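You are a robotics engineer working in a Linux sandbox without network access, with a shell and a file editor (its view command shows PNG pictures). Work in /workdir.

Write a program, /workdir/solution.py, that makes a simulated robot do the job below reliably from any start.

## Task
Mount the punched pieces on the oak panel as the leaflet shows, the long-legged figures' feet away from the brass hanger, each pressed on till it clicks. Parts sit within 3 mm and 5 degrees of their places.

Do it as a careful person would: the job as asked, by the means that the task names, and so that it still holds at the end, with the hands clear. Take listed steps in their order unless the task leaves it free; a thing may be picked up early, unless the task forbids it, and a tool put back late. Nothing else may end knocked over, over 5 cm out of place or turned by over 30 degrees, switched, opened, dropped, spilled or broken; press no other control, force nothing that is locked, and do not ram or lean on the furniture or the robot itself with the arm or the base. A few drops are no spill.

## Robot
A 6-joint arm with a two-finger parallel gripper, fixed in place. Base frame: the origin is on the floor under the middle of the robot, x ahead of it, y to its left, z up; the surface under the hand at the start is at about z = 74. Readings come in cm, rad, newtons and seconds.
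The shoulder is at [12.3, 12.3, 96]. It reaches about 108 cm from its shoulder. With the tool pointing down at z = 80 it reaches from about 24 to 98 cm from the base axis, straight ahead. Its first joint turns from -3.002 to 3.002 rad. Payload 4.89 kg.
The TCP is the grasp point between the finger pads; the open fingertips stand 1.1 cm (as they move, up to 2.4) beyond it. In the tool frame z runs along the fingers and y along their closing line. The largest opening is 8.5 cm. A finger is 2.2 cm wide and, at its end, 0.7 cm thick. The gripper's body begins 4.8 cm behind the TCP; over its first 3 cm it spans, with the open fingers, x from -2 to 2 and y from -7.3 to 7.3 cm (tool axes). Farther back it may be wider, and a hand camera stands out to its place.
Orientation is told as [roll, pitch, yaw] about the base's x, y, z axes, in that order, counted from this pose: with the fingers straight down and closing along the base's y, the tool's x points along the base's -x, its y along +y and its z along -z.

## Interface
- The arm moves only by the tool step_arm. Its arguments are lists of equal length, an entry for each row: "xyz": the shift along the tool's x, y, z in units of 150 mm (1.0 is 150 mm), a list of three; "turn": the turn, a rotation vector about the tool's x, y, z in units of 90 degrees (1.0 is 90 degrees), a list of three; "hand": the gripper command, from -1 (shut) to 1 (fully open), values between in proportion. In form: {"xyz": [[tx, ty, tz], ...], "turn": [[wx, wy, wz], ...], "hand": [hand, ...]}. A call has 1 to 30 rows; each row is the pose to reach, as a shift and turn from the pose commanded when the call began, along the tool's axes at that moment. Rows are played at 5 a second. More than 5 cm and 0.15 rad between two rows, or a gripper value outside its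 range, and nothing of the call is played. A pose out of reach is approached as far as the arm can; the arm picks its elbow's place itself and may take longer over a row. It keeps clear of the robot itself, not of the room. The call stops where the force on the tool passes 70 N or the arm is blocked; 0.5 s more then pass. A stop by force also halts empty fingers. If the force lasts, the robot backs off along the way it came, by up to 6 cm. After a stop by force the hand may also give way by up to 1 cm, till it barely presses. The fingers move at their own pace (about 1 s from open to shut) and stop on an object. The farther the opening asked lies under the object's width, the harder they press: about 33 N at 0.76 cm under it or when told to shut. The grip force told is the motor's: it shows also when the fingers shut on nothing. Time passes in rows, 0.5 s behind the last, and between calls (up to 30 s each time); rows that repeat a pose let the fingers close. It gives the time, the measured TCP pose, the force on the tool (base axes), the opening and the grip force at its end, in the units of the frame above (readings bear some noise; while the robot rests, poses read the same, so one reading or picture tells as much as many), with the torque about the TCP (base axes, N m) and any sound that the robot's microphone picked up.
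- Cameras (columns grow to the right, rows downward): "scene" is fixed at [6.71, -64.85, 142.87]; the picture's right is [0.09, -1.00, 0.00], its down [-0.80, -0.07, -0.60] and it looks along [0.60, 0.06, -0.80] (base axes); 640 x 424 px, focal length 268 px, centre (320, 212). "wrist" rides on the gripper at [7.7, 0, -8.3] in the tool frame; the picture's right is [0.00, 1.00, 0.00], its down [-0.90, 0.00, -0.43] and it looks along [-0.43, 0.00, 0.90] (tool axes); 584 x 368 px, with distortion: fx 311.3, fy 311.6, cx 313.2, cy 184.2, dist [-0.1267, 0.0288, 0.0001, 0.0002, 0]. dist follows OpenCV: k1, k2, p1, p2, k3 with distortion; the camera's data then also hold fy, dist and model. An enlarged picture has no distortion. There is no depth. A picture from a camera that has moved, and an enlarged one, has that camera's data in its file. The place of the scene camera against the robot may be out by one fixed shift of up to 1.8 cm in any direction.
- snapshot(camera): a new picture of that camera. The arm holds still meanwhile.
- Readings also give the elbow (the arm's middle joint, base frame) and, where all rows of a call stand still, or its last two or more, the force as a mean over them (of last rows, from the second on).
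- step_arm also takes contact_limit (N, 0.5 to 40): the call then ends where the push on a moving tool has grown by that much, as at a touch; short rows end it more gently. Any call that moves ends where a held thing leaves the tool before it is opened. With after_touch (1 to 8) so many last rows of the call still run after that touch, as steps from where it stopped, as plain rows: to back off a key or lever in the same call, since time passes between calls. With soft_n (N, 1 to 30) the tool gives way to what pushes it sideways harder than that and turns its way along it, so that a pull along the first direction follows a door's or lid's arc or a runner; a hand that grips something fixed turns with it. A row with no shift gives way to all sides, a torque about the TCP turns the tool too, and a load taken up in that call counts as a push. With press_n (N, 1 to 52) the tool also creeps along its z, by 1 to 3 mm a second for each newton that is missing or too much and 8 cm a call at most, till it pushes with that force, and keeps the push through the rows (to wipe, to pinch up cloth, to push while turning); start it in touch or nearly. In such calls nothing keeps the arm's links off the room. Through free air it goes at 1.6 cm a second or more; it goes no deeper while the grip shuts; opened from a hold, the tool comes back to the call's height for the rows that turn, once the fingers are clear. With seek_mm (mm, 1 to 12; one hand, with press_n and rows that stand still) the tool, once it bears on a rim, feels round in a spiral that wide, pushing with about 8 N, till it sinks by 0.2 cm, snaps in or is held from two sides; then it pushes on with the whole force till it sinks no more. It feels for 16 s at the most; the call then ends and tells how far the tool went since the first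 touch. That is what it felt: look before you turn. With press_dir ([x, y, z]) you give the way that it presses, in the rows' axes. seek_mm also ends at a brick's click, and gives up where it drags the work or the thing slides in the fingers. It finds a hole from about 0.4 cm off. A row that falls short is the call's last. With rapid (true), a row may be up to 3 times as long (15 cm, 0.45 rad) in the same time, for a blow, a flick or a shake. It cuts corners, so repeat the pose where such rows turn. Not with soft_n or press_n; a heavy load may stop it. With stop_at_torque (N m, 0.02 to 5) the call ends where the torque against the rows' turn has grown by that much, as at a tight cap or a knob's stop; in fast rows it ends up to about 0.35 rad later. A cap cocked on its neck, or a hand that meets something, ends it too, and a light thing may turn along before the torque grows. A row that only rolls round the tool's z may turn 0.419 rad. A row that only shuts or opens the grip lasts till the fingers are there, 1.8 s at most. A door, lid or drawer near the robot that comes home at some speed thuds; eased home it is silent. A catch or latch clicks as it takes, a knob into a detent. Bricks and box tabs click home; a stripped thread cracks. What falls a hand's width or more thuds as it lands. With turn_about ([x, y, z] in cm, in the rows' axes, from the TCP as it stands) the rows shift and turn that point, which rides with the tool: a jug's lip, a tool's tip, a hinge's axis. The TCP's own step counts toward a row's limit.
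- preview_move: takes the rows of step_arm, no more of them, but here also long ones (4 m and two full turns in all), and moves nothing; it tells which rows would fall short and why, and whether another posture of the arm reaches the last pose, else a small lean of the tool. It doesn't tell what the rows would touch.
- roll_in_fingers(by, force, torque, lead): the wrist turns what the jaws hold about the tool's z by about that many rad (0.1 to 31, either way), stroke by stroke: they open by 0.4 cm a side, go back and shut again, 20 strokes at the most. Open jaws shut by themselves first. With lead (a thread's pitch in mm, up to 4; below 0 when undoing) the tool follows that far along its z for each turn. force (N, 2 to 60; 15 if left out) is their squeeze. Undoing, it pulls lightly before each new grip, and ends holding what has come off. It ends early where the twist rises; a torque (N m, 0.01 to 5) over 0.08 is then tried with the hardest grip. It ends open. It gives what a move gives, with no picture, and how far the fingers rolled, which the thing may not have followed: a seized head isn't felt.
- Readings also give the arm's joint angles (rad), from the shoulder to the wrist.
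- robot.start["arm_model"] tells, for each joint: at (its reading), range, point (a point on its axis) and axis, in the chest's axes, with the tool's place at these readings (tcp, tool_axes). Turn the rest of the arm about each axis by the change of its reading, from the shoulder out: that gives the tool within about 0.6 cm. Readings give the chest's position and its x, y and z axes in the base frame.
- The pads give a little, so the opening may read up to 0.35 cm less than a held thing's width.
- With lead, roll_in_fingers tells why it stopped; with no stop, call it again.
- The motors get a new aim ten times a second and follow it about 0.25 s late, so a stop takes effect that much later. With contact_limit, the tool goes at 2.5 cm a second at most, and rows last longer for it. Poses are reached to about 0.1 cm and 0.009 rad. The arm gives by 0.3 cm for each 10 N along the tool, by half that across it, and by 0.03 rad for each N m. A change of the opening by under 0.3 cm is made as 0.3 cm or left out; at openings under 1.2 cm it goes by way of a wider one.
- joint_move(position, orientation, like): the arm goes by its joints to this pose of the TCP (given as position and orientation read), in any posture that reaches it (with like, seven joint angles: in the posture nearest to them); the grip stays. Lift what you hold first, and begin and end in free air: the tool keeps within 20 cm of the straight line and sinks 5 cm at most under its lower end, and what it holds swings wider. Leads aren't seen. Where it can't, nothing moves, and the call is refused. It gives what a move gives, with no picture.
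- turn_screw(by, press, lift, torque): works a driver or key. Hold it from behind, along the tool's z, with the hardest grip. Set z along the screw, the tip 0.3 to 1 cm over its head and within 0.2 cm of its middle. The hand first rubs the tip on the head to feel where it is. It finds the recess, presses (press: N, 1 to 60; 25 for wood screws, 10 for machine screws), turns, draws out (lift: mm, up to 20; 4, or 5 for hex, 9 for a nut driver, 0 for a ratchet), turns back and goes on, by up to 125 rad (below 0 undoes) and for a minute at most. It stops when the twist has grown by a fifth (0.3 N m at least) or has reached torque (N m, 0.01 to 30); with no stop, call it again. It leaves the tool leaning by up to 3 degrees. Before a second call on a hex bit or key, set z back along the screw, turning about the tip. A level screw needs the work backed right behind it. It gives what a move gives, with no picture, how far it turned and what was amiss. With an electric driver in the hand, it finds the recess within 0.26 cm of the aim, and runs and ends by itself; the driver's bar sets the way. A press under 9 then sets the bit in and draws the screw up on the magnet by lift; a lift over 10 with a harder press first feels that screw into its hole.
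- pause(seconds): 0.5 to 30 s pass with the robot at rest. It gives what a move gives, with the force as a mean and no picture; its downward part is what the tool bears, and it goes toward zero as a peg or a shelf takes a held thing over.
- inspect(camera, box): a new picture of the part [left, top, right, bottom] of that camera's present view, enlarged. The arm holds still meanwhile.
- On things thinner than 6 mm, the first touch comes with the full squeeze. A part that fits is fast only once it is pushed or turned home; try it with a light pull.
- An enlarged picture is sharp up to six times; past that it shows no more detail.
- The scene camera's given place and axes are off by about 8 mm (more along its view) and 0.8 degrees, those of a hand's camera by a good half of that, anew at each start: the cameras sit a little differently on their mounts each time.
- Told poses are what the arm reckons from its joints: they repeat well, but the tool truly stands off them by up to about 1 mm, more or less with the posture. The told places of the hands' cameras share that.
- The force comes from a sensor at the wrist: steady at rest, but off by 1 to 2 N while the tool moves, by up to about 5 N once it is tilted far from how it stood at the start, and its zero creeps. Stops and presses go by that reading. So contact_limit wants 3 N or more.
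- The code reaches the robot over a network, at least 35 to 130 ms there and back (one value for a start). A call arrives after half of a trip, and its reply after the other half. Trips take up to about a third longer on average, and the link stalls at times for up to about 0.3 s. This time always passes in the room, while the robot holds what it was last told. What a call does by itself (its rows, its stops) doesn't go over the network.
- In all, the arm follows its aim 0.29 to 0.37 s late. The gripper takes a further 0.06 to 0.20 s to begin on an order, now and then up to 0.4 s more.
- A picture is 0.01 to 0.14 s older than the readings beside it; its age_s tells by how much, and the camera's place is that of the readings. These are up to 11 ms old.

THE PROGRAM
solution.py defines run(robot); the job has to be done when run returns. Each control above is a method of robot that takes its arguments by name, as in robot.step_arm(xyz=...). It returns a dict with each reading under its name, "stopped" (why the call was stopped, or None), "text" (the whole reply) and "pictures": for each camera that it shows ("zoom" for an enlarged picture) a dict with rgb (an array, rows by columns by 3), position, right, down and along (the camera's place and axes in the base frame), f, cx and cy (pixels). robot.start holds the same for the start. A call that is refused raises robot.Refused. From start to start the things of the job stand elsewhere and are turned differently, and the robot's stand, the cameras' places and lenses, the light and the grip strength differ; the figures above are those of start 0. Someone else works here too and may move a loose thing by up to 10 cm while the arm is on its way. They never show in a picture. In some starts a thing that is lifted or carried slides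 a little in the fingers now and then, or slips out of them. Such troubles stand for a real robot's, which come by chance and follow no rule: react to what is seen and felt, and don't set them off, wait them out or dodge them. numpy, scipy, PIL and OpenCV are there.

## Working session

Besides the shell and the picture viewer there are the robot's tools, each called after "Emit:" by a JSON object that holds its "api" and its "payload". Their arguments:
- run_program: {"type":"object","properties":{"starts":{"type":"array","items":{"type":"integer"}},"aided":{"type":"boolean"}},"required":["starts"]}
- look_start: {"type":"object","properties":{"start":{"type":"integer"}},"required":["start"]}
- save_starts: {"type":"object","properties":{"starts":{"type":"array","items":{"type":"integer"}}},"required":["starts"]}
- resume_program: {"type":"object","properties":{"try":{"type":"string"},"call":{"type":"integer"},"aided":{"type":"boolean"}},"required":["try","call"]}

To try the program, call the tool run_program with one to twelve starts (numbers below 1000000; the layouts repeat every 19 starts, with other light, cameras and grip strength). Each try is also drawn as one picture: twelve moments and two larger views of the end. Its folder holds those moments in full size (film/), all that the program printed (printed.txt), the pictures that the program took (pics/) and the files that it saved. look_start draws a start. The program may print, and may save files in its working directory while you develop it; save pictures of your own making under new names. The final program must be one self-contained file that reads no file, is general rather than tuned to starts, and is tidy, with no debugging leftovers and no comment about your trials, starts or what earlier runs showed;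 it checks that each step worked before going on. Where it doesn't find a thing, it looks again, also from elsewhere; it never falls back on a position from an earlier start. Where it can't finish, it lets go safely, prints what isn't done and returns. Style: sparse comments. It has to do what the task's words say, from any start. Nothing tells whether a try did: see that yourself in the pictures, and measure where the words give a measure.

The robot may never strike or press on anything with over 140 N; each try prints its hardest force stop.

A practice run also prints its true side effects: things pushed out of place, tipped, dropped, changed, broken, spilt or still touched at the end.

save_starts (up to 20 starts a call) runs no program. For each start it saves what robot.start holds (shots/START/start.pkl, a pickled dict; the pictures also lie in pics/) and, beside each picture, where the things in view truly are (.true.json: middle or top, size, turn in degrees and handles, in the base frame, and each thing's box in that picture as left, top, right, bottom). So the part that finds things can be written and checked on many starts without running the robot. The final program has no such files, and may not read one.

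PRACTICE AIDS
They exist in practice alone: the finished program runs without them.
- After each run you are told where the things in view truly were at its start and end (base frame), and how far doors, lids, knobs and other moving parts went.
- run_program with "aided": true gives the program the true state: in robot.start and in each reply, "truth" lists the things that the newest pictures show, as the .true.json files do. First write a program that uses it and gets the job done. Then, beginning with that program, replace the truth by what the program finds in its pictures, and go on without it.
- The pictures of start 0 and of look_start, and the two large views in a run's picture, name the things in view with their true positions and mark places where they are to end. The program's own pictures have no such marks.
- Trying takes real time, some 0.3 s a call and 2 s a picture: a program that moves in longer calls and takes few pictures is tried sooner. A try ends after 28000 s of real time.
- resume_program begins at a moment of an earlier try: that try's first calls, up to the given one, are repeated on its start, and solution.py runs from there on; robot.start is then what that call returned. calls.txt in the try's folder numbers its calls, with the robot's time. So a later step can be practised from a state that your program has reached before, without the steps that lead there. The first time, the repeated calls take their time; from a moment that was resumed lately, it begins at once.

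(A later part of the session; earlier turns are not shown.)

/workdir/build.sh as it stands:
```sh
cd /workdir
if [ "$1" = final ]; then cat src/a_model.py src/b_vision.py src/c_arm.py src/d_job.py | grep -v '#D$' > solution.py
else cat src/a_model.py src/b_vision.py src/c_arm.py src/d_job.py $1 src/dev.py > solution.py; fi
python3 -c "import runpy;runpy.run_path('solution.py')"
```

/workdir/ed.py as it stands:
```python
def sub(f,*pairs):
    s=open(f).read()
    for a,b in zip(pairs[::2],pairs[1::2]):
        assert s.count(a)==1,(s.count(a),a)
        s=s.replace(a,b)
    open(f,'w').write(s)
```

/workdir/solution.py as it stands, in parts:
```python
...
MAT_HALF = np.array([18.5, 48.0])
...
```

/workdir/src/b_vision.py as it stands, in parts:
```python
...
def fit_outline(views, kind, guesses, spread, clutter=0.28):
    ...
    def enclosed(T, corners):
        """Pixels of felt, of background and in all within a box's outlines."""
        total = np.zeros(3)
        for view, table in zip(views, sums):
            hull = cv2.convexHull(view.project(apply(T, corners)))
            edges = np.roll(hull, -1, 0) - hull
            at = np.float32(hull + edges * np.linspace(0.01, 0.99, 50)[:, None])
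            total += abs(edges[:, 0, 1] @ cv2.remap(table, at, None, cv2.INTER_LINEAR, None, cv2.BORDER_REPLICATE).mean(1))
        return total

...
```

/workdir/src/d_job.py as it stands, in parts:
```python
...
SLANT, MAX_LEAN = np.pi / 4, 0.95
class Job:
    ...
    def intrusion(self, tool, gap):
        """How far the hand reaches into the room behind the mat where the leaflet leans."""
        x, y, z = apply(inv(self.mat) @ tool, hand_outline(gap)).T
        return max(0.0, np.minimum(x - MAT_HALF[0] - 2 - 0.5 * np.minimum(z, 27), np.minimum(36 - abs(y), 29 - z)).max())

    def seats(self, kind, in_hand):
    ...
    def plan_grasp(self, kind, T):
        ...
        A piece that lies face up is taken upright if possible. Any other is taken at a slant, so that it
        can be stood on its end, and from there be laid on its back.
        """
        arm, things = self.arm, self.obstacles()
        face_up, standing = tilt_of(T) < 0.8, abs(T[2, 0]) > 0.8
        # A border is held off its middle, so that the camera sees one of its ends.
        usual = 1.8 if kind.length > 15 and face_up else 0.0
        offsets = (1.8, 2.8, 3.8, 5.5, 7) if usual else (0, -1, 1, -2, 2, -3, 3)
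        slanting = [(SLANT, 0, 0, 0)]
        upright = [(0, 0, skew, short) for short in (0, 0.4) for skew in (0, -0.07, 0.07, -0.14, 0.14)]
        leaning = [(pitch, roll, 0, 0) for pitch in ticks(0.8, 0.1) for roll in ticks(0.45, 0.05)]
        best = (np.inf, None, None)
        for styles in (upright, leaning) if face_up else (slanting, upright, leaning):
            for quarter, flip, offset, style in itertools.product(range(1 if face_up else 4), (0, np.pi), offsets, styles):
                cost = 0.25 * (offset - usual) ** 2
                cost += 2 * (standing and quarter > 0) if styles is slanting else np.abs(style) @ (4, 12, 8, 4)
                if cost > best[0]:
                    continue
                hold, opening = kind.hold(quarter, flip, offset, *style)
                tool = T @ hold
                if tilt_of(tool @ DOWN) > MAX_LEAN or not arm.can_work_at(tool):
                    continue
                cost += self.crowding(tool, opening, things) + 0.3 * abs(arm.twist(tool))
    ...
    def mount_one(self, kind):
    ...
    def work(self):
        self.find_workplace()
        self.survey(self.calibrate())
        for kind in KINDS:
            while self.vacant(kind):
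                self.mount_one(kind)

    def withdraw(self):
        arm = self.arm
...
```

```bash
cd /workdir && python3 - <<'E'
from ed import sub
sub('src/d_job.py',
'''                self.mount_one(kind)
''','''                self.mount_one(kind)
            self.loose = [piece for piece in self.loose if piece.kind is not kind]
''',
'''        return max(0.0, np.minimum(x - MAT_HALF[0] - 2 - 0.5 * np.minimum(z, 27), np.minimum(36 - abs(y), 29 - z)).max())
''','''        behind = x - MAT_HALF[0] - 2 - 0.5 * np.minimum(z, 27)
        return max(0.0, np.min([behind, 36 - abs(y), 29 - z], 0).max())
''',
'''            for quarter, flip, offset, style in itertools.product(range(1 if face_up else 4), (0, np.pi), offsets, styles):
''','''            for quarter, flip, offset, style in itertools.product(quarters, (0, np.pi), offsets, styles):
''',
'''        slanting = [(SLANT, 0, 0, 0)]
''','''        quarters = range(1 if face_up else 4)
        slanting = [(SLANT, 0, 0, 0)]
''')
sub('src/b_vision.py',
'''            total += abs(edges[:, 0, 1] @ cv2.remap(table, at, None, cv2.INTER_LINEAR, None, cv2.BORDER_REPLICATE).mean(1))
''','''            left = cv2.remap(table, at, None, cv2.INTER_LINEAR, borderMode=cv2.BORDER_REPLICATE)
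            total += abs(edges[:, 0, 1] @ left.mean(1))
''')
E
sh build.sh final && awk 'length>120' solution.py; grep -c '#D\|fmt(\|_why' solution.py; md5sum solution.py; cp solution.py final_a.py; tail -45 solution.py
```

```text
0
711c177e54aa9c32694dea587ffc42a2  solution.py
        return False

    def mount_one(self, kind):
        last_seen, panel_just_found, self.setbacks = self.arm.tool, False, []
        for _ in range(24):
            if self.doubt:
                self.locate_panel()
                panel_just_found = True
            piece = self.search(kind, last_seen[:3, 3])
            last_seen = piece.pose
            if not self.pick(piece):
                continue
            seat = self.insert(panel_just_found) if tilt_of(DOWN @ self.held[1]) < 0.05 else None
            if seat and self.finish(kind, *seat):
                return
            if self.holding():
                self.set_down()
            self.held, last_seen = None, self.arm.tool
        raise Failed(f"a {kind.name} did not go on in several tries")

    def work(self):
        self.find_workplace()
        self.survey(self.calibrate())
        for kind in KINDS:
            while self.vacant(kind):
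                self.mount_one(kind)
            self.loose = [piece for piece in self.loose if piece.kind is not kind]

    def withdraw(self):
        arm = self.arm
        if self.holding():
            arm.feel(shift(z=self.ground - arm.tool[2, 3]) @ arm.tool, 4)
            self.let_go()
        arm.move(shift(z=max(0, self.ground + 20 - arm.tool[2, 3])) @ arm.tool)


def run(robot):
    job = Job(robot)
    try:
        job.work()
    except (Failed, robot.Refused) as trouble:
        print(f"Stopped: {trouble}.")
    job.withdraw()
    missing = [f"{len(job.vacant(kind))} x {kind.name}" for kind in KINDS if job.vacant(kind)]
    print(f"Not mounted: {', '.join(missing)}." if missing else "All twelve pieces are mounted.")
```

Emit:
{"api": "run_program", "payload": {"starts": [1007,1008,1009,1010,1011,1012,1013,1014,1015,1016]}}

```text
start 1007: the program ran to its end; ended at 401 s after 228 calls; force stops 0; side effects: none; picture: runs/025_start1007/film.png
truly, at the start (base frame, cm): oak panel middle [43.4, -28.3, 75.7], turned -148.0 degrees; diamond border middle [55.2, -1.5, 75.5], turned -135.0 degrees; diamond border middle [28.4, -39.6, 75.5], turned 140.0 degrees; red ladder strip middle [66.4, -8.0, 75.5], turned 50.0 degrees; red ladder strip middle [78.6, -18.6, 75.5], turned 53.0 degrees; red ladder strip middle [16.3, -57.5, 75.5], turned -50.0 degrees; red ladder strip middle [37.5, -65.3, 75.3], turned -32.0 degrees; yellow ladder strip middle [70.0, 0.0, 75.5], turned 97.0 degrees; yellow ladder strip middle [27.4, -72.8, 75.5], turned 137.0 degrees; horned figure block middle [60.2, -10.7, 76.3], turned -133.0 degrees; horned figure block middle [28.7, -60.2, 76.3], turned 154.0 degrees; long-legged figure block middle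 [85.1, -7.0, 76.1], turned -134.0 degrees; long-legged figure block middle [11.1, -47.7, 76.1], turned -132.0 degrees; teal project board middle [43.2, -31.9, 74.3], turned -135.0 degrees
truly, at the end (base frame, cm): oak panel middle [43.4, -28.3, 75.7], turned -147.0 degrees; diamond border middle [36.9, -18.2, 77.1], turned -147.0 degrees; diamond border middle [48.6, -36.4, 77.1], turned -147.0 degrees; red ladder strip middle [52.2, -27.0, 77.1], turned 33.0 degrees; red ladder strip middle [38.5, -35.8, 77.1], turned 33.0 degrees; red ladder strip middle [47.0, -18.9, 77.1], turned 33.0 degrees; red ladder strip middle [33.3, -27.7, 77.1], turned 32.0 degrees; yellow ladder strip middle [40.1, -23.3, 77.1], turned 32.0 degrees; yellow ladder strip middle [45.3, -31.4, 77.1], turned -147.0 degrees; horned figure block middle [48.8, -29.2, 77.9], turned -148.0 degrees; horned figure block middle [41.9, -33.6, 77.9], turned -147.0 degrees; long-legged figure block middle [43.6, -21.1, 77.7], turned -147.0 degrees; long-legged figure block middle [36.7, -25.5, 77.7], turned -147.0 degrees; teal project board middle [43.2, -31.9, 74.3], turned -135.0 degrees
All twelve pieces are mounted.

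start 1008: the program ran to its end; ended at 392 s after 214 calls; force stops 0; side effects: none; picture: runs/025_start1008/film.png
truly, at the start (base frame, cm): oak panel middle [47.4, -23.5, 75.7], turned -135.0 degrees; diamond border middle [58.8, 2.8, 75.5], turned 106.0 degrees; diamond border middle [25.6, -18.5, 75.5], turned 42.0 degrees; red ladder strip middle [56.7, -7.4, 75.5], turned -135.0 degrees; red ladder strip middle [64.4, 15.0, 75.5], turned 126.0 degrees; red ladder strip middle [19.7, -44.1, 75.5], turned -20.0 degrees; red ladder strip middle [34.9, -34.4, 75.5], turned -128.0 degrees; yellow ladder strip middle [69.4, 5.4, 75.5], turned -139.0 degrees; yellow ladder strip middle [27.7, -36.4, 75.5], turned 40.0 degrees; horned figure block middle [83.9, 7.1, 76.3], turned 82.0 degrees; horned figure block middle [24.9, -63.8, 76.3], turned 14.0 degrees; long-legged figure block middle [73.8, -7.5, 76.1], turned 104.0 degrees; long-legged figure block middle [35.2, -45.9, 76.1], turned 21.0 degrees; teal project board middle [46.2, -22.3, 74.3], turned -135.0 degrees
truly, at the end (base frame, cm): oak panel middle [47.4, -23.4, 75.7], turned -135.0 degrees; diamond border middle [38.9, -15.0, 77.1], turned 45.0 degrees; diamond border middle [54.3, -30.2, 77.1], turned 45.0 degrees; red ladder strip middle [48.9, -13.4, 77.1], turned -135.0 degrees; red ladder strip middle [44.3, -31.8, 77.1], turned 45.0 degrees; red ladder strip middle [55.8, -20.2, 77.1], turned 45.0 degrees; red ladder strip middle [37.4, -25.0, 77.1], turned -134.0 degrees; yellow ladder strip middle [50.0, -26.0, 77.1], turned -135.0 degrees; yellow ladder strip middle [43.2, -19.2, 77.1], turned 45.0 degrees; horned figure block middle [47.1, -28.9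, 77.9], turned -135.0 degrees; horned figure block middle [52.9, -23.1, 77.9], turned -135.0 degrees; long-legged figure block middle [46.0, -16.3, 77.7], turned -135.0 degrees; long-legged figure block middle [40.3, -22.1, 77.7], turned -135.0 degrees; teal project board middle [46.3, -22.3, 74.3], turned -135.0 degrees; panel leaflet middle [67.5, -47.8, 87.3], turned -138.0 degrees
All twelve pieces are mounted.

start 1009: the program ran to its end; ended at 417 s after 238 calls; force stops 0; side effects: none; picture: runs/025_start1009/film.png
truly, at the start (base frame, cm): oak panel middle [60.4, -19.3, 75.7], turned 36.0 degrees; diamond border middle [68.9, 11.5, 75.5], turned -135.0 degrees; diamond border middle [34.7, -26.5, 75.5], turned -66.0 degrees; red ladder strip middle [67.6, -4.0, 75.5], turned -135.0 degrees; red ladder strip middle [89.9, 2.8, 75.5], turned -56.0 degrees; red ladder strip middle [22.5, -46.5, 75.5], turned -14.0 degrees; red ladder strip middle [51.8, -39.1, 75.5], turned -135.0 degrees; yellow ladder strip middle [85.0, 14.3, 75.5], turned 59.0 degrees; yellow ladder strip middle [35.4, -48.2, 75.5], turned -172.0 degrees; horned figure block middle [78.2, 6.1, 76.3], turned -17.0 degrees; horned figure block middle [46.7, -54.0, 76.3], turned -94.0 degrees; long-legged figure block middle [80.8, -11.4, 76.1], turned -133.0 degrees; long-legged figure block middle [36.4, -61.8, 76.1], turned 45.0 degrees; teal project board middle [57.0, -18.9, 74.3], turned -135.0 degrees
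truly, at the end (base frame, cm): oak panel middle [60.4, -19.3, 75.7], turned 36.0 degrees; diamond border middle [67.4, -29.0, 77.1], turned -144.0 degrees; diamond border middle [54.7, -11.5, 77.1], turned 36.0 degrees; red ladder strip middle [64.9, -11.6, 77.1], turned -144.0 degrees; red ladder strip middle [70.5, -19.4, 77.1], turned -144.0 degrees; red ladder strip middle [51.6, -21.1, 77.1], turned 36.0 degrees; red ladder strip middle [57.3, -29.0, 77.1], turned -144.0 degrees; yellow ladder strip middle [58.2, -16.4, 77.1], turned 36.0 degrees; yellow ladder strip middle [63.9, -24.2, 77.1], turned -144.0 degrees; horned figure block middle [61.5, -14.0, 77.9], turned 36.0 degrees; horned figure block middle [54.9, -18.7, 77.9], turned 36.0 degrees; long-legged figure block middle [67.2, -21.8, 77.7], turned 36.0 degrees; long-legged figure block middle [60.6, -26.6, 77.7], turned 36.0 degrees; teal project board middle [57.0, -18.9, 74.3], turned -135.0 degrees; panel leaflet middle [83.3, -41.0, 87.3], turned -145.0 degrees
All twelve pieces are mounted.

start 1010: the program ran to its end; ended at 436 s after 235 calls; force stops 0; side effects: none; picture: runs/025_start1010/film.png
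truly, at the start (base frame, cm): oak panel middle [47.9, -36.6, 75.7], turned -135.0 degrees; diamond border middle [67.1, -4.6, 75.5], turned -58.0 degrees; diamond border middle [18.7, -45.1, 75.5], turned -119.0 degrees; red ladder strip middle [66.0, -33.5, 75.5], turned -121.0 degrees; red ladder strip middle [86.4, -23.0, 75.4], turned 164.0 degrees; red ladder strip middle [45.1, -59.1, 75.5], turned -44.0 degrees; red ladder strip middle [38.3, -51.9, 75.5], turned -18.0 degrees; yellow ladder strip middle [74.5, -2.0, 75.5], turned -152.0 degrees; yellow ladder strip middle [23.5, -68.8, 75.5], turned 157.0 degrees; horned figure block middle [62.4, -16.3, 76.3], turned 38.0 degrees; horned figure block middle [34.7, -62.3, 76.3], turned 45.0 degrees; long-legged figure block middle [71.1, -25.9, 76.1], turned 42.0 degrees; long-legged figure block middle [10.0, -61.9, 76.1], turned -80.0 degrees; teal project board middle [46.7, -35.4, 74.3], turned -135.0 degrees
truly, at the end (base frame, cm): oak panel middle [47.9, -36.6, 75.7], turned -135.0 degrees; diamond border middle [54.7, -43.4, 77.1], turned -135.0 degrees; diamond border middle [39.4, -28.1, 77.1], turned -135.0 degrees; red ladder strip middle [49.4, -26.6, 77.1], turned -135.0 degrees; red ladder strip middle [37.9, -38.1, 77.1], turned 45.0 degrees; red ladder strip middle [56.2, -33.4, 77.1], turned 45.0 degrees; red ladder strip middle [44.7, -45.0, 77.1], turned 45.0 degrees; yellow ladder strip middle [50.5, -39.2, 77.1], turned -135.0 degrees; yellow ladder strip middle [43.6, -32.4, 77.1], turned -135.0 degrees; horned figure block middle [47.6, -42.1, 77.9], turned -135.0 degrees; horned figure block middle [53.4, -36.3, 77.9], turned -135.0 degrees; long-legged figure block middle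 [46.5, -29.5, 77.7], turned -135.0 degrees; long-legged figure block middle [40.8, -35.3, 77.7], turned -135.0 degrees; teal project board middle [46.7, -35.5, 74.3], turned -135.0 degrees; panel leaflet middle [69.3, -61.2, 87.3], turned -127.0 degrees
All twelve pieces are mounted.

start 1011: the program ran to its end; ended at 440 s after 237 calls; force stops 0; side effects: none; picture: runs/025_start1011/film.png
truly, at the start (base frame, cm): oak panel middle [47.4, -14.0, 75.7], turned 59.0 degrees; diamond border middle [60.0, 14.1, 75.5], turned -128.0 degrees; diamond border middle [26.9, -54.0, 75.5], turned -134.0 degrees; red ladder strip middle [65.9, 1.7, 75.5], turned -179.0 degrees; red ladder strip middle [89.3, -6.2, 75.4], turned -146.0 degrees; red ladder strip middle [21.3, -25.0, 75.5], turned 128.0 degrees; red ladder strip middle [35.8, -34.9, 75.5], turned 60.0 degrees; yellow ladder strip middle [76.1, 10.9, 75.5], turned -145.0 degrees; yellow ladder strip middle [15.4, -53.9, 75.5], turned -148.0 degrees; horned figure block middle [75.5, -7.2, 76.3], turned 47.0 degrees; horned figure block middle [37.5, -56.5, 76.3], turned -110.0 degrees; long-legged figure block middle [86.8, 5.9, 76.1], turned 149.0 degrees; long-legged figure block middle [21.6, -45.4, 76.1], turned 28.0 degrees
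truly, at the end (base frame, cm): oak panel middle [47.4, -14.0, 75.7], turned 59.0 degrees; diamond border middle [57.6, -20.1, 77.1], turned -121.0 degrees; diamond border middle [39.1, -9.0, 77.1], turned -121.0 degrees; red ladder strip middle [56.7, -10.1, 77.1], turned -121.0 degrees; red ladder strip middle [48.3, -24.1, 77.1], turned -121.0 degrees; red ladder strip middle [48.4, -5.1, 77.1], turned -121.0 degrees; red ladder strip middle [40.0, -19.1, 77.1], turned 59.0 degrees; yellow ladder strip middle [52.5, -17.1, 77.1], turned -121.0 degrees; yellow ladder strip middle [44.2, -12.1, 77.1], turned -121.0 degrees; horned figure block middle [46.3, -8.6, 77.9], turned 59.0 degrees; horned figure block middle [42.1, -15.6, 77.9], turned 59.0 degrees; long-legged figure block middle [54.6, -13.6, 77.7], turned 59.0 degrees; long-legged figure block middle [50.4, -20.6, 77.7], turned 59.0 degrees; teal project board middle [46.8, -21.3, 74.3], turned -135.0 degrees; panel leaflet middle [75.6, -41.8, 87.3], turned -138.0 degrees
All twelve pieces are mounted.

start 1012: the program ran to its end; ended at 626 s after 286 calls; force stops 0; side effects: none; picture: runs/025_start1012/film.png
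truly, at the start (base frame, cm): oak panel middle [52.3, -32.2, 75.7], turned -135.0 degrees; diamond border middle [63.0, -0.6, 75.5], turned -135.0 degrees; diamond border middle [23.1, -37.3, 75.5], turned 30.0 degrees; red ladder strip middle [39.2, -15.6, 75.3], turned 136.0 degrees; red ladder strip middle [93.6, -11.6, 75.5], turned 133.0 degrees; red ladder strip middle [31.3, -45.7, 75.5], turned -34.0 degrees; red ladder strip middle [44.9, -49.8, 75.5], turned 105.0 degrees; yellow ladder strip middle [75.8, -5.3, 75.5], turned -139.0 degrees; yellow ladder strip middle [31.3, -71.9, 75.5], turned 3.0 degrees; horned figure block middle [67.1, -10.9, 76.3], turned 128.0 degrees; horned figure block middle [39.3, -58.0, 76.3], turned 45.0 degrees; long-legged figure block middle [81.9, -17.4, 76.1], turned 126.0 degrees; long-legged figure block middle [16.0, -53.4, 76.1], turned 120.0 degrees; teal project board middle [51.1, -31.1, 74.3], turned -135.0 degrees
truly, at the end (base frame, cm): oak panel middle [52.3, -32.3, 75.7], turned -135.0 degrees; diamond border middle [43.8, -23.9, 77.1], turned -134.0 degrees; diamond border middle [59.2, -39.0, 77.1], turned 45.0 degrees; red ladder strip middle [42.3, -33.9, 77.1], turned 46.0 degrees; red ladder strip middle [60.7, -29.0, 77.1], turned 45.0 degrees; red ladder strip middle [53.8, -22.2, 77.1], turned 45.0 degrees; red ladder strip middle [49.2, -40.6, 77.1], turned 45.0 degrees; yellow ladder strip middle [54.9, -34.8, 77.1], turned -134.0 degrees; yellow ladder strip middle [48.1, -28.1, 77.1], turned 45.0 degrees; horned figure block middle [57.8, -31.9, 77.9], turned -135.0 degrees; horned figure block middle [52.1, -37.7, 77.9], turned -134.0 degrees; long-legged figure block middle [45.2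, -31.0, 77.7], turned -135.0 degrees; long-legged figure block middle [50.9, -25.1, 77.7], turned -134.0 degrees; teal project board middle [51.1, -31.1, 74.3], turned -135.0 degrees; panel leaflet middle [78.0, -48.2, 87.3], turned -137.0 degrees
All twelve pieces are mounted.

start 1013: the program ran to its end; ended at 438 s after 226 calls; force stops 0; side effects: none; picture: runs/025_start1013/film.png
truly, at the start (base frame, cm): oak panel middle [47.9, -36.6, 75.7], turned -135.0 degrees; diamond border middle [58.8, -5.0, 75.5], turned -135.0 degrees; diamond border middle [12.0, -48.9, 75.5], turned -158.0 degrees; red ladder strip middle [62.2, -29.2, 75.5], turned -116.0 degrees; red ladder strip middle [89.8, -19.2, 75.4], turned 152.0 degrees; red ladder strip middle [24.7, -77.4, 75.5], turned 65.0 degrees; red ladder strip middle [34.7, -48.9, 75.5], turned 173.0 degrees; yellow ladder strip middle [76.4, -2.3, 75.5], turned -72.0 degrees; yellow ladder strip middle [26.7, -53.1, 75.5], turned -145.0 degrees; horned figure block middle [63.7, -14.2, 76.3], turned -133.0 degrees; horned figure block middle [39.2, -57.1, 76.3], turned 120.0 degrees; long-legged figure block middle [74.6, -24.1, 76.1], turned 1.0 degrees; long-legged figure block middle [15.3, -60.5, 76.1], turned 145.0 degrees
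truly, at the end (base frame, cm): oak panel middle [47.9, -36.6, 75.7], turned -135.0 degrees; diamond border middle [54.7, -43.4, 77.1], turned -135.0 degrees; diamond border middle [39.5, -28.2, 77.1], turned -135.0 degrees; red ladder strip middle [56.3, -33.4, 77.1], turned -135.0 degrees; red ladder strip middle [49.5, -26.6, 77.1], turned -135.0 degrees; red ladder strip middle [37.9, -38.1, 77.1], turned 45.0 degrees; red ladder strip middle [44.8, -45.0, 77.1], turned -135.0 degrees; yellow ladder strip middle [50.5, -39.2, 77.1], turned -135.0 degrees; yellow ladder strip middle [43.7, -32.4, 77.1], turned -135.0 degrees; horned figure block middle [53.4, -36.3, 77.9], turned -135.0 degrees; horned figure block middle [47.6, -42.1, 77.9], turned -135.0 degrees; long-legged figure block middle [40.8, -35.3, 77.7], turned -135.0 degrees; long-legged figure block middle [46.6, -29.5, 77.7], turned -135.0 degrees; teal project board middle [46.8, -35.4, 74.3], turned -135.0 degrees; panel leaflet middle [70.3, -58.9, 87.3], turned -129.0 degrees
All twelve pieces are mounted.

start 1014: the program ran to its end; ended at 451 s after 234 calls; force stops 0; side effects: none; picture: runs/025_start1014/film.png
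truly, at the start (base frame, cm): oak panel middle [58.3, -19.3, 75.7], turned -135.0 degrees; diamond border middle [70.9, 7.7, 75.5], turned -8.0 degrees; diamond border middle [38.4, -27.9, 75.5], turned 115.0 degrees; red ladder strip middle [66.7, -1.9, 75.5], turned 47.0 degrees; red ladder strip middle [101.6, 3.5, 75.5], turned 37.0 degrees; red ladder strip middle [26.3, -32.5, 75.5], turned 109.0 degrees; red ladder strip middle [54.4, -39.5, 75.5], turned 6.0 degrees; yellow ladder strip middle [85.8, 12.7, 75.5], turned 2.0 degrees; yellow ladder strip middle [19.8, -44.4, 75.5], turned -94.0 degrees; horned figure block middle [77.1, -12.8, 76.3], turned -173.0 degrees; horned figure block middle [45.2, -45.0, 76.3], turned 45.0 degrees; long-legged figure block middle [85.7, -5.2, 76.1], turned 132.0 degrees; long-legged figure block middle [38.7, -49.9, 76.1], turned 40.0 degrees
truly, at the end (base frame, cm): oak panel middle [58.3, -19.3, 75.7], turned -135.0 degrees; diamond border middle [65.1, -26.1, 77.1], turned 45.0 degrees; diamond border middle [49.8, -10.9, 77.1], turned -135.0 degrees; red ladder strip middle [59.8, -9.3, 77.1], turned 45.0 degrees; red ladder strip middle [66.7, -16.1, 77.1], turned 45.0 degrees; red ladder strip middle [48.3, -20.9, 77.1], turned -135.0 degrees; red ladder strip middle [55.2, -27.7, 77.1], turned 45.0 degrees; yellow ladder strip middle [60.9, -21.9, 77.1], turned 45.0 degrees; yellow ladder strip middle [54.0, -15.1, 77.1], turned 46.0 degrees; horned figure block middle [63.8, -19.0, 77.9], turned -135.0 degrees; horned figure block middle [58.0, -24.8, 77.9], turned -135.0 degrees; long-legged figure block middle [56.9, -12.2, 77.7], turned -135.0 degrees; long-legged figure block middle [51.2, -18.0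, 77.7], turned -135.0 degrees; teal project board middle [57.2, -18.1, 74.3], turned -135.0 degrees; panel leaflet middle [84.9, -39.1, 87.3], turned -125.0 degrees
All twelve pieces are mounted.

start 1015: the program ran to its end; ended at 467 s after 258 calls; force stops 0; side effects: none; picture: runs/025_start1015/film.png
truly, at the start (base frame, cm): oak panel middle [64.9, -34.1, 75.7], turned -135.0 degrees; diamond border middle [86.9, 3.6, 75.5], turned 103.0 degrees; diamond border middle [38.4, -37.9, 75.5], turned -109.0 degrees; red ladder strip middle [67.1, -9.7, 75.5], turned 130.0 degrees; red ladder strip middle [102.6, -19.3, 75.5], turned 167.0 degrees; red ladder strip middle [47.1, -50.6, 75.5], turned 123.0 degrees; red ladder strip middle [58.4, -53.1, 75.5], turned -135.0 degrees; yellow ladder strip middle [99.6, -6.0, 75.5], turned 128.0 degrees; yellow ladder strip middle [41.1, -64.2, 75.5], turned 124.0 degrees; horned figure block middle [78.7, -9.1, 76.3], turned -45.0 degrees; horned figure block middle [51.6, -59.8, 76.3], turned 45.0 degrees; long-legged figure block middle [86.4, -29.2, 76.1], turned -14.0 degrees; long-legged figure block middle [29.0, -52.2, 76.1], turned -129.0 degrees; teal project board middle [63.8, -32.9, 74.3], turned -135.0 degrees
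truly, at the end (base frame, cm): oak panel middle [65.0, -34.1, 75.7], turned -135.0 degrees; diamond border middle [56.5, -25.6, 77.1], turned 45.0 degrees; diamond border middle [71.8, -41.0, 77.1], turned -135.0 degrees; red ladder strip middle [66.5, -24.1, 77.1], turned 45.0 degrees; red ladder strip middle [73.3, -31.0, 77.1], turned -135.0 degrees; red ladder strip middle [61.8, -42.5, 77.1], turned -135.0 degrees; red ladder strip middle [55.0, -35.6, 77.1], turned -135.0 degrees; yellow ladder strip middle [60.7, -29.9, 77.1], turned 45.0 degrees; yellow ladder strip middle [67.6, -36.7, 77.1], turned -135.0 degrees; horned figure block middle [70.4, -33.9, 77.9], turned -135.0 degrees; horned figure block middle [64.7, -39.6, 77.9], turned -135.0 degrees; long-legged figure block middle [63.6, -27.0, 77.7], turned -135.0 degrees; long-legged figure block middle [57.8, -32.8, 77.7], turned -136.0 degrees; teal project board middle [63.8, -33.0, 74.3], turned -135.0 degrees; panel leaflet middle [84.1, -60.9, 87.3], turned -147.0 degrees
All twelve pieces are mounted.

start 1016: the program ran to its end; ended at 458 s after 241 calls; force stops 0; side effects: none; picture: runs/025_start1016/film.png
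truly, at the start (base frame, cm): oak panel middle [70.9, -28.3, 75.7], turned -135.0 degrees; diamond border middle [85.9, 9.7, 75.5], turned -117.0 degrees; diamond border middle [30.5, -43.8, 75.5], turned -147.0 degrees; red ladder strip middle [74.0, -9.4, 75.5], turned -127.0 degrees; red ladder strip middle [102.9, -4.3, 75.5], turned 142.0 degrees; red ladder strip middle [52.2, -46.5, 75.5], turned -39.0 degrees; red ladder strip middle [51.6, -22.2, 75.5], turned -56.0 degrees; yellow ladder strip middle [100.7, -17.9, 75.5], turned -9.0 degrees; yellow ladder strip middle [56.5, -63.0, 75.5], turned -157.0 degrees; horned figure block middle [86.7, -5.9, 76.3], turned -133.0 degrees; horned figure block middle [36.4, -59.0, 76.3], turned 127.0 degrees; long-legged figure block middle [96.6, 5.5, 76.1], turned 44.0 degrees; long-legged figure block middle [43.5, -67.2, 76.1], turned -81.0 degrees; teal project board middle [69.7, -27.1, 74.3], turned -135.0 degrees
truly, at the end (base frame, cm): oak panel middle [70.9, -28.3, 75.7], turned -135.0 degrees; diamond border middle [62.4, -19.9, 77.1], turned -135.0 degrees; diamond border middle [77.7, -35.2, 77.1], turned -135.0 degrees; red ladder strip middle [72.4, -18.3, 77.1], turned -135.0 degrees; red ladder strip middle [79.3, -25.2, 77.1], turned 45.0 degrees; red ladder strip middle [60.9, -29.9, 77.1], turned 45.0 degrees; red ladder strip middle [67.7, -36.7, 77.1], turned -135.0 degrees; yellow ladder strip middle [73.5, -30.9, 77.1], turned -135.0 degrees; yellow ladder strip middle [66.7, -24.1, 77.1], turned -135.0 degrees; horned figure block middle [76.4, -28.0, 77.9], turned -135.0 degrees; horned figure block middle [70.6, -33.8, 77.9], turned -135.0 degrees; long-legged figure block middle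 [69.6, -21.2, 77.7], turned -135.0 degrees; long-legged figure block middle [63.8, -27.0, 77.7], turned -135.0 degrees; teal project board middle [69.7, -27.2, 74.3], turned -135.0 degrees; panel leaflet middle [90.5, -55.1, 87.3], turned -140.0 degrees
All twelve pieces are mounted.
```

```bash
cd /workdir && md5sum solution.py final_a.py && ls runs | tail -15 && for d in runs/025_start*; do echo "$d: snaps=$(grep -c -i 'snap' $d/calls.txt) left=$(grep -c -i 'left' $d/calls.txt) thud=$(grep -c -i 'thud' $d/calls.txt)"; done; head -20 runs/025_start1007/calls.txt
```

```text
711c177e54aa9c32694dea587ffc42a2  solution.py
711c177e54aa9c32694dea587ffc42a2  final_a.py
024_start83
024_start87
024_start88
024_start90
024_start91
025_start1007
025_start1008
025_start1009
025_start1010
025_start1011
025_start1012
025_start1013
025_start1014
025_start1015
025_start1016
runs/025_start1007: snaps=60 left=0 thud=0
runs/025_start1008: snaps=56 left=0 thud=0
runs/025_start1009: snaps=63 left=0 thud=0
runs/025_start1010: snaps=63 left=0 thud=0
runs/025_start1011: snaps=63 left=0 thud=0
runs/025_start1012: snaps=86 left=0 thud=0
runs/025_start1013: snaps=60 left=0 thud=0
runs/025_start1014: snaps=61 left=0 thud=0
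runs/025_start1015: snaps=67 left=0 thud=0
runs/025_start1016: snaps=62 left=0 thud=0
1 4.7 s step_arm
2 4.8 s snapshot
3 8.9 s step_arm
4 9.0 s snapshot
5 12.7 s step_arm
6 12.7 s snapshot
7 16.4 s step_arm
8 16.4 s snapshot
9 25.0 s step_arm
10 25.1 s snapshot
11 31.9 s step_arm
12 31.9 s snapshot
13 41.6 s step_arm
14 41.6 s snapshot
15 50.0 s step_arm
16 50.1 s snapshot
17 62.4 s step_arm
18 62.5 s snapshot
19 64.0 s step_arm
20 64.0 s snapshot
```

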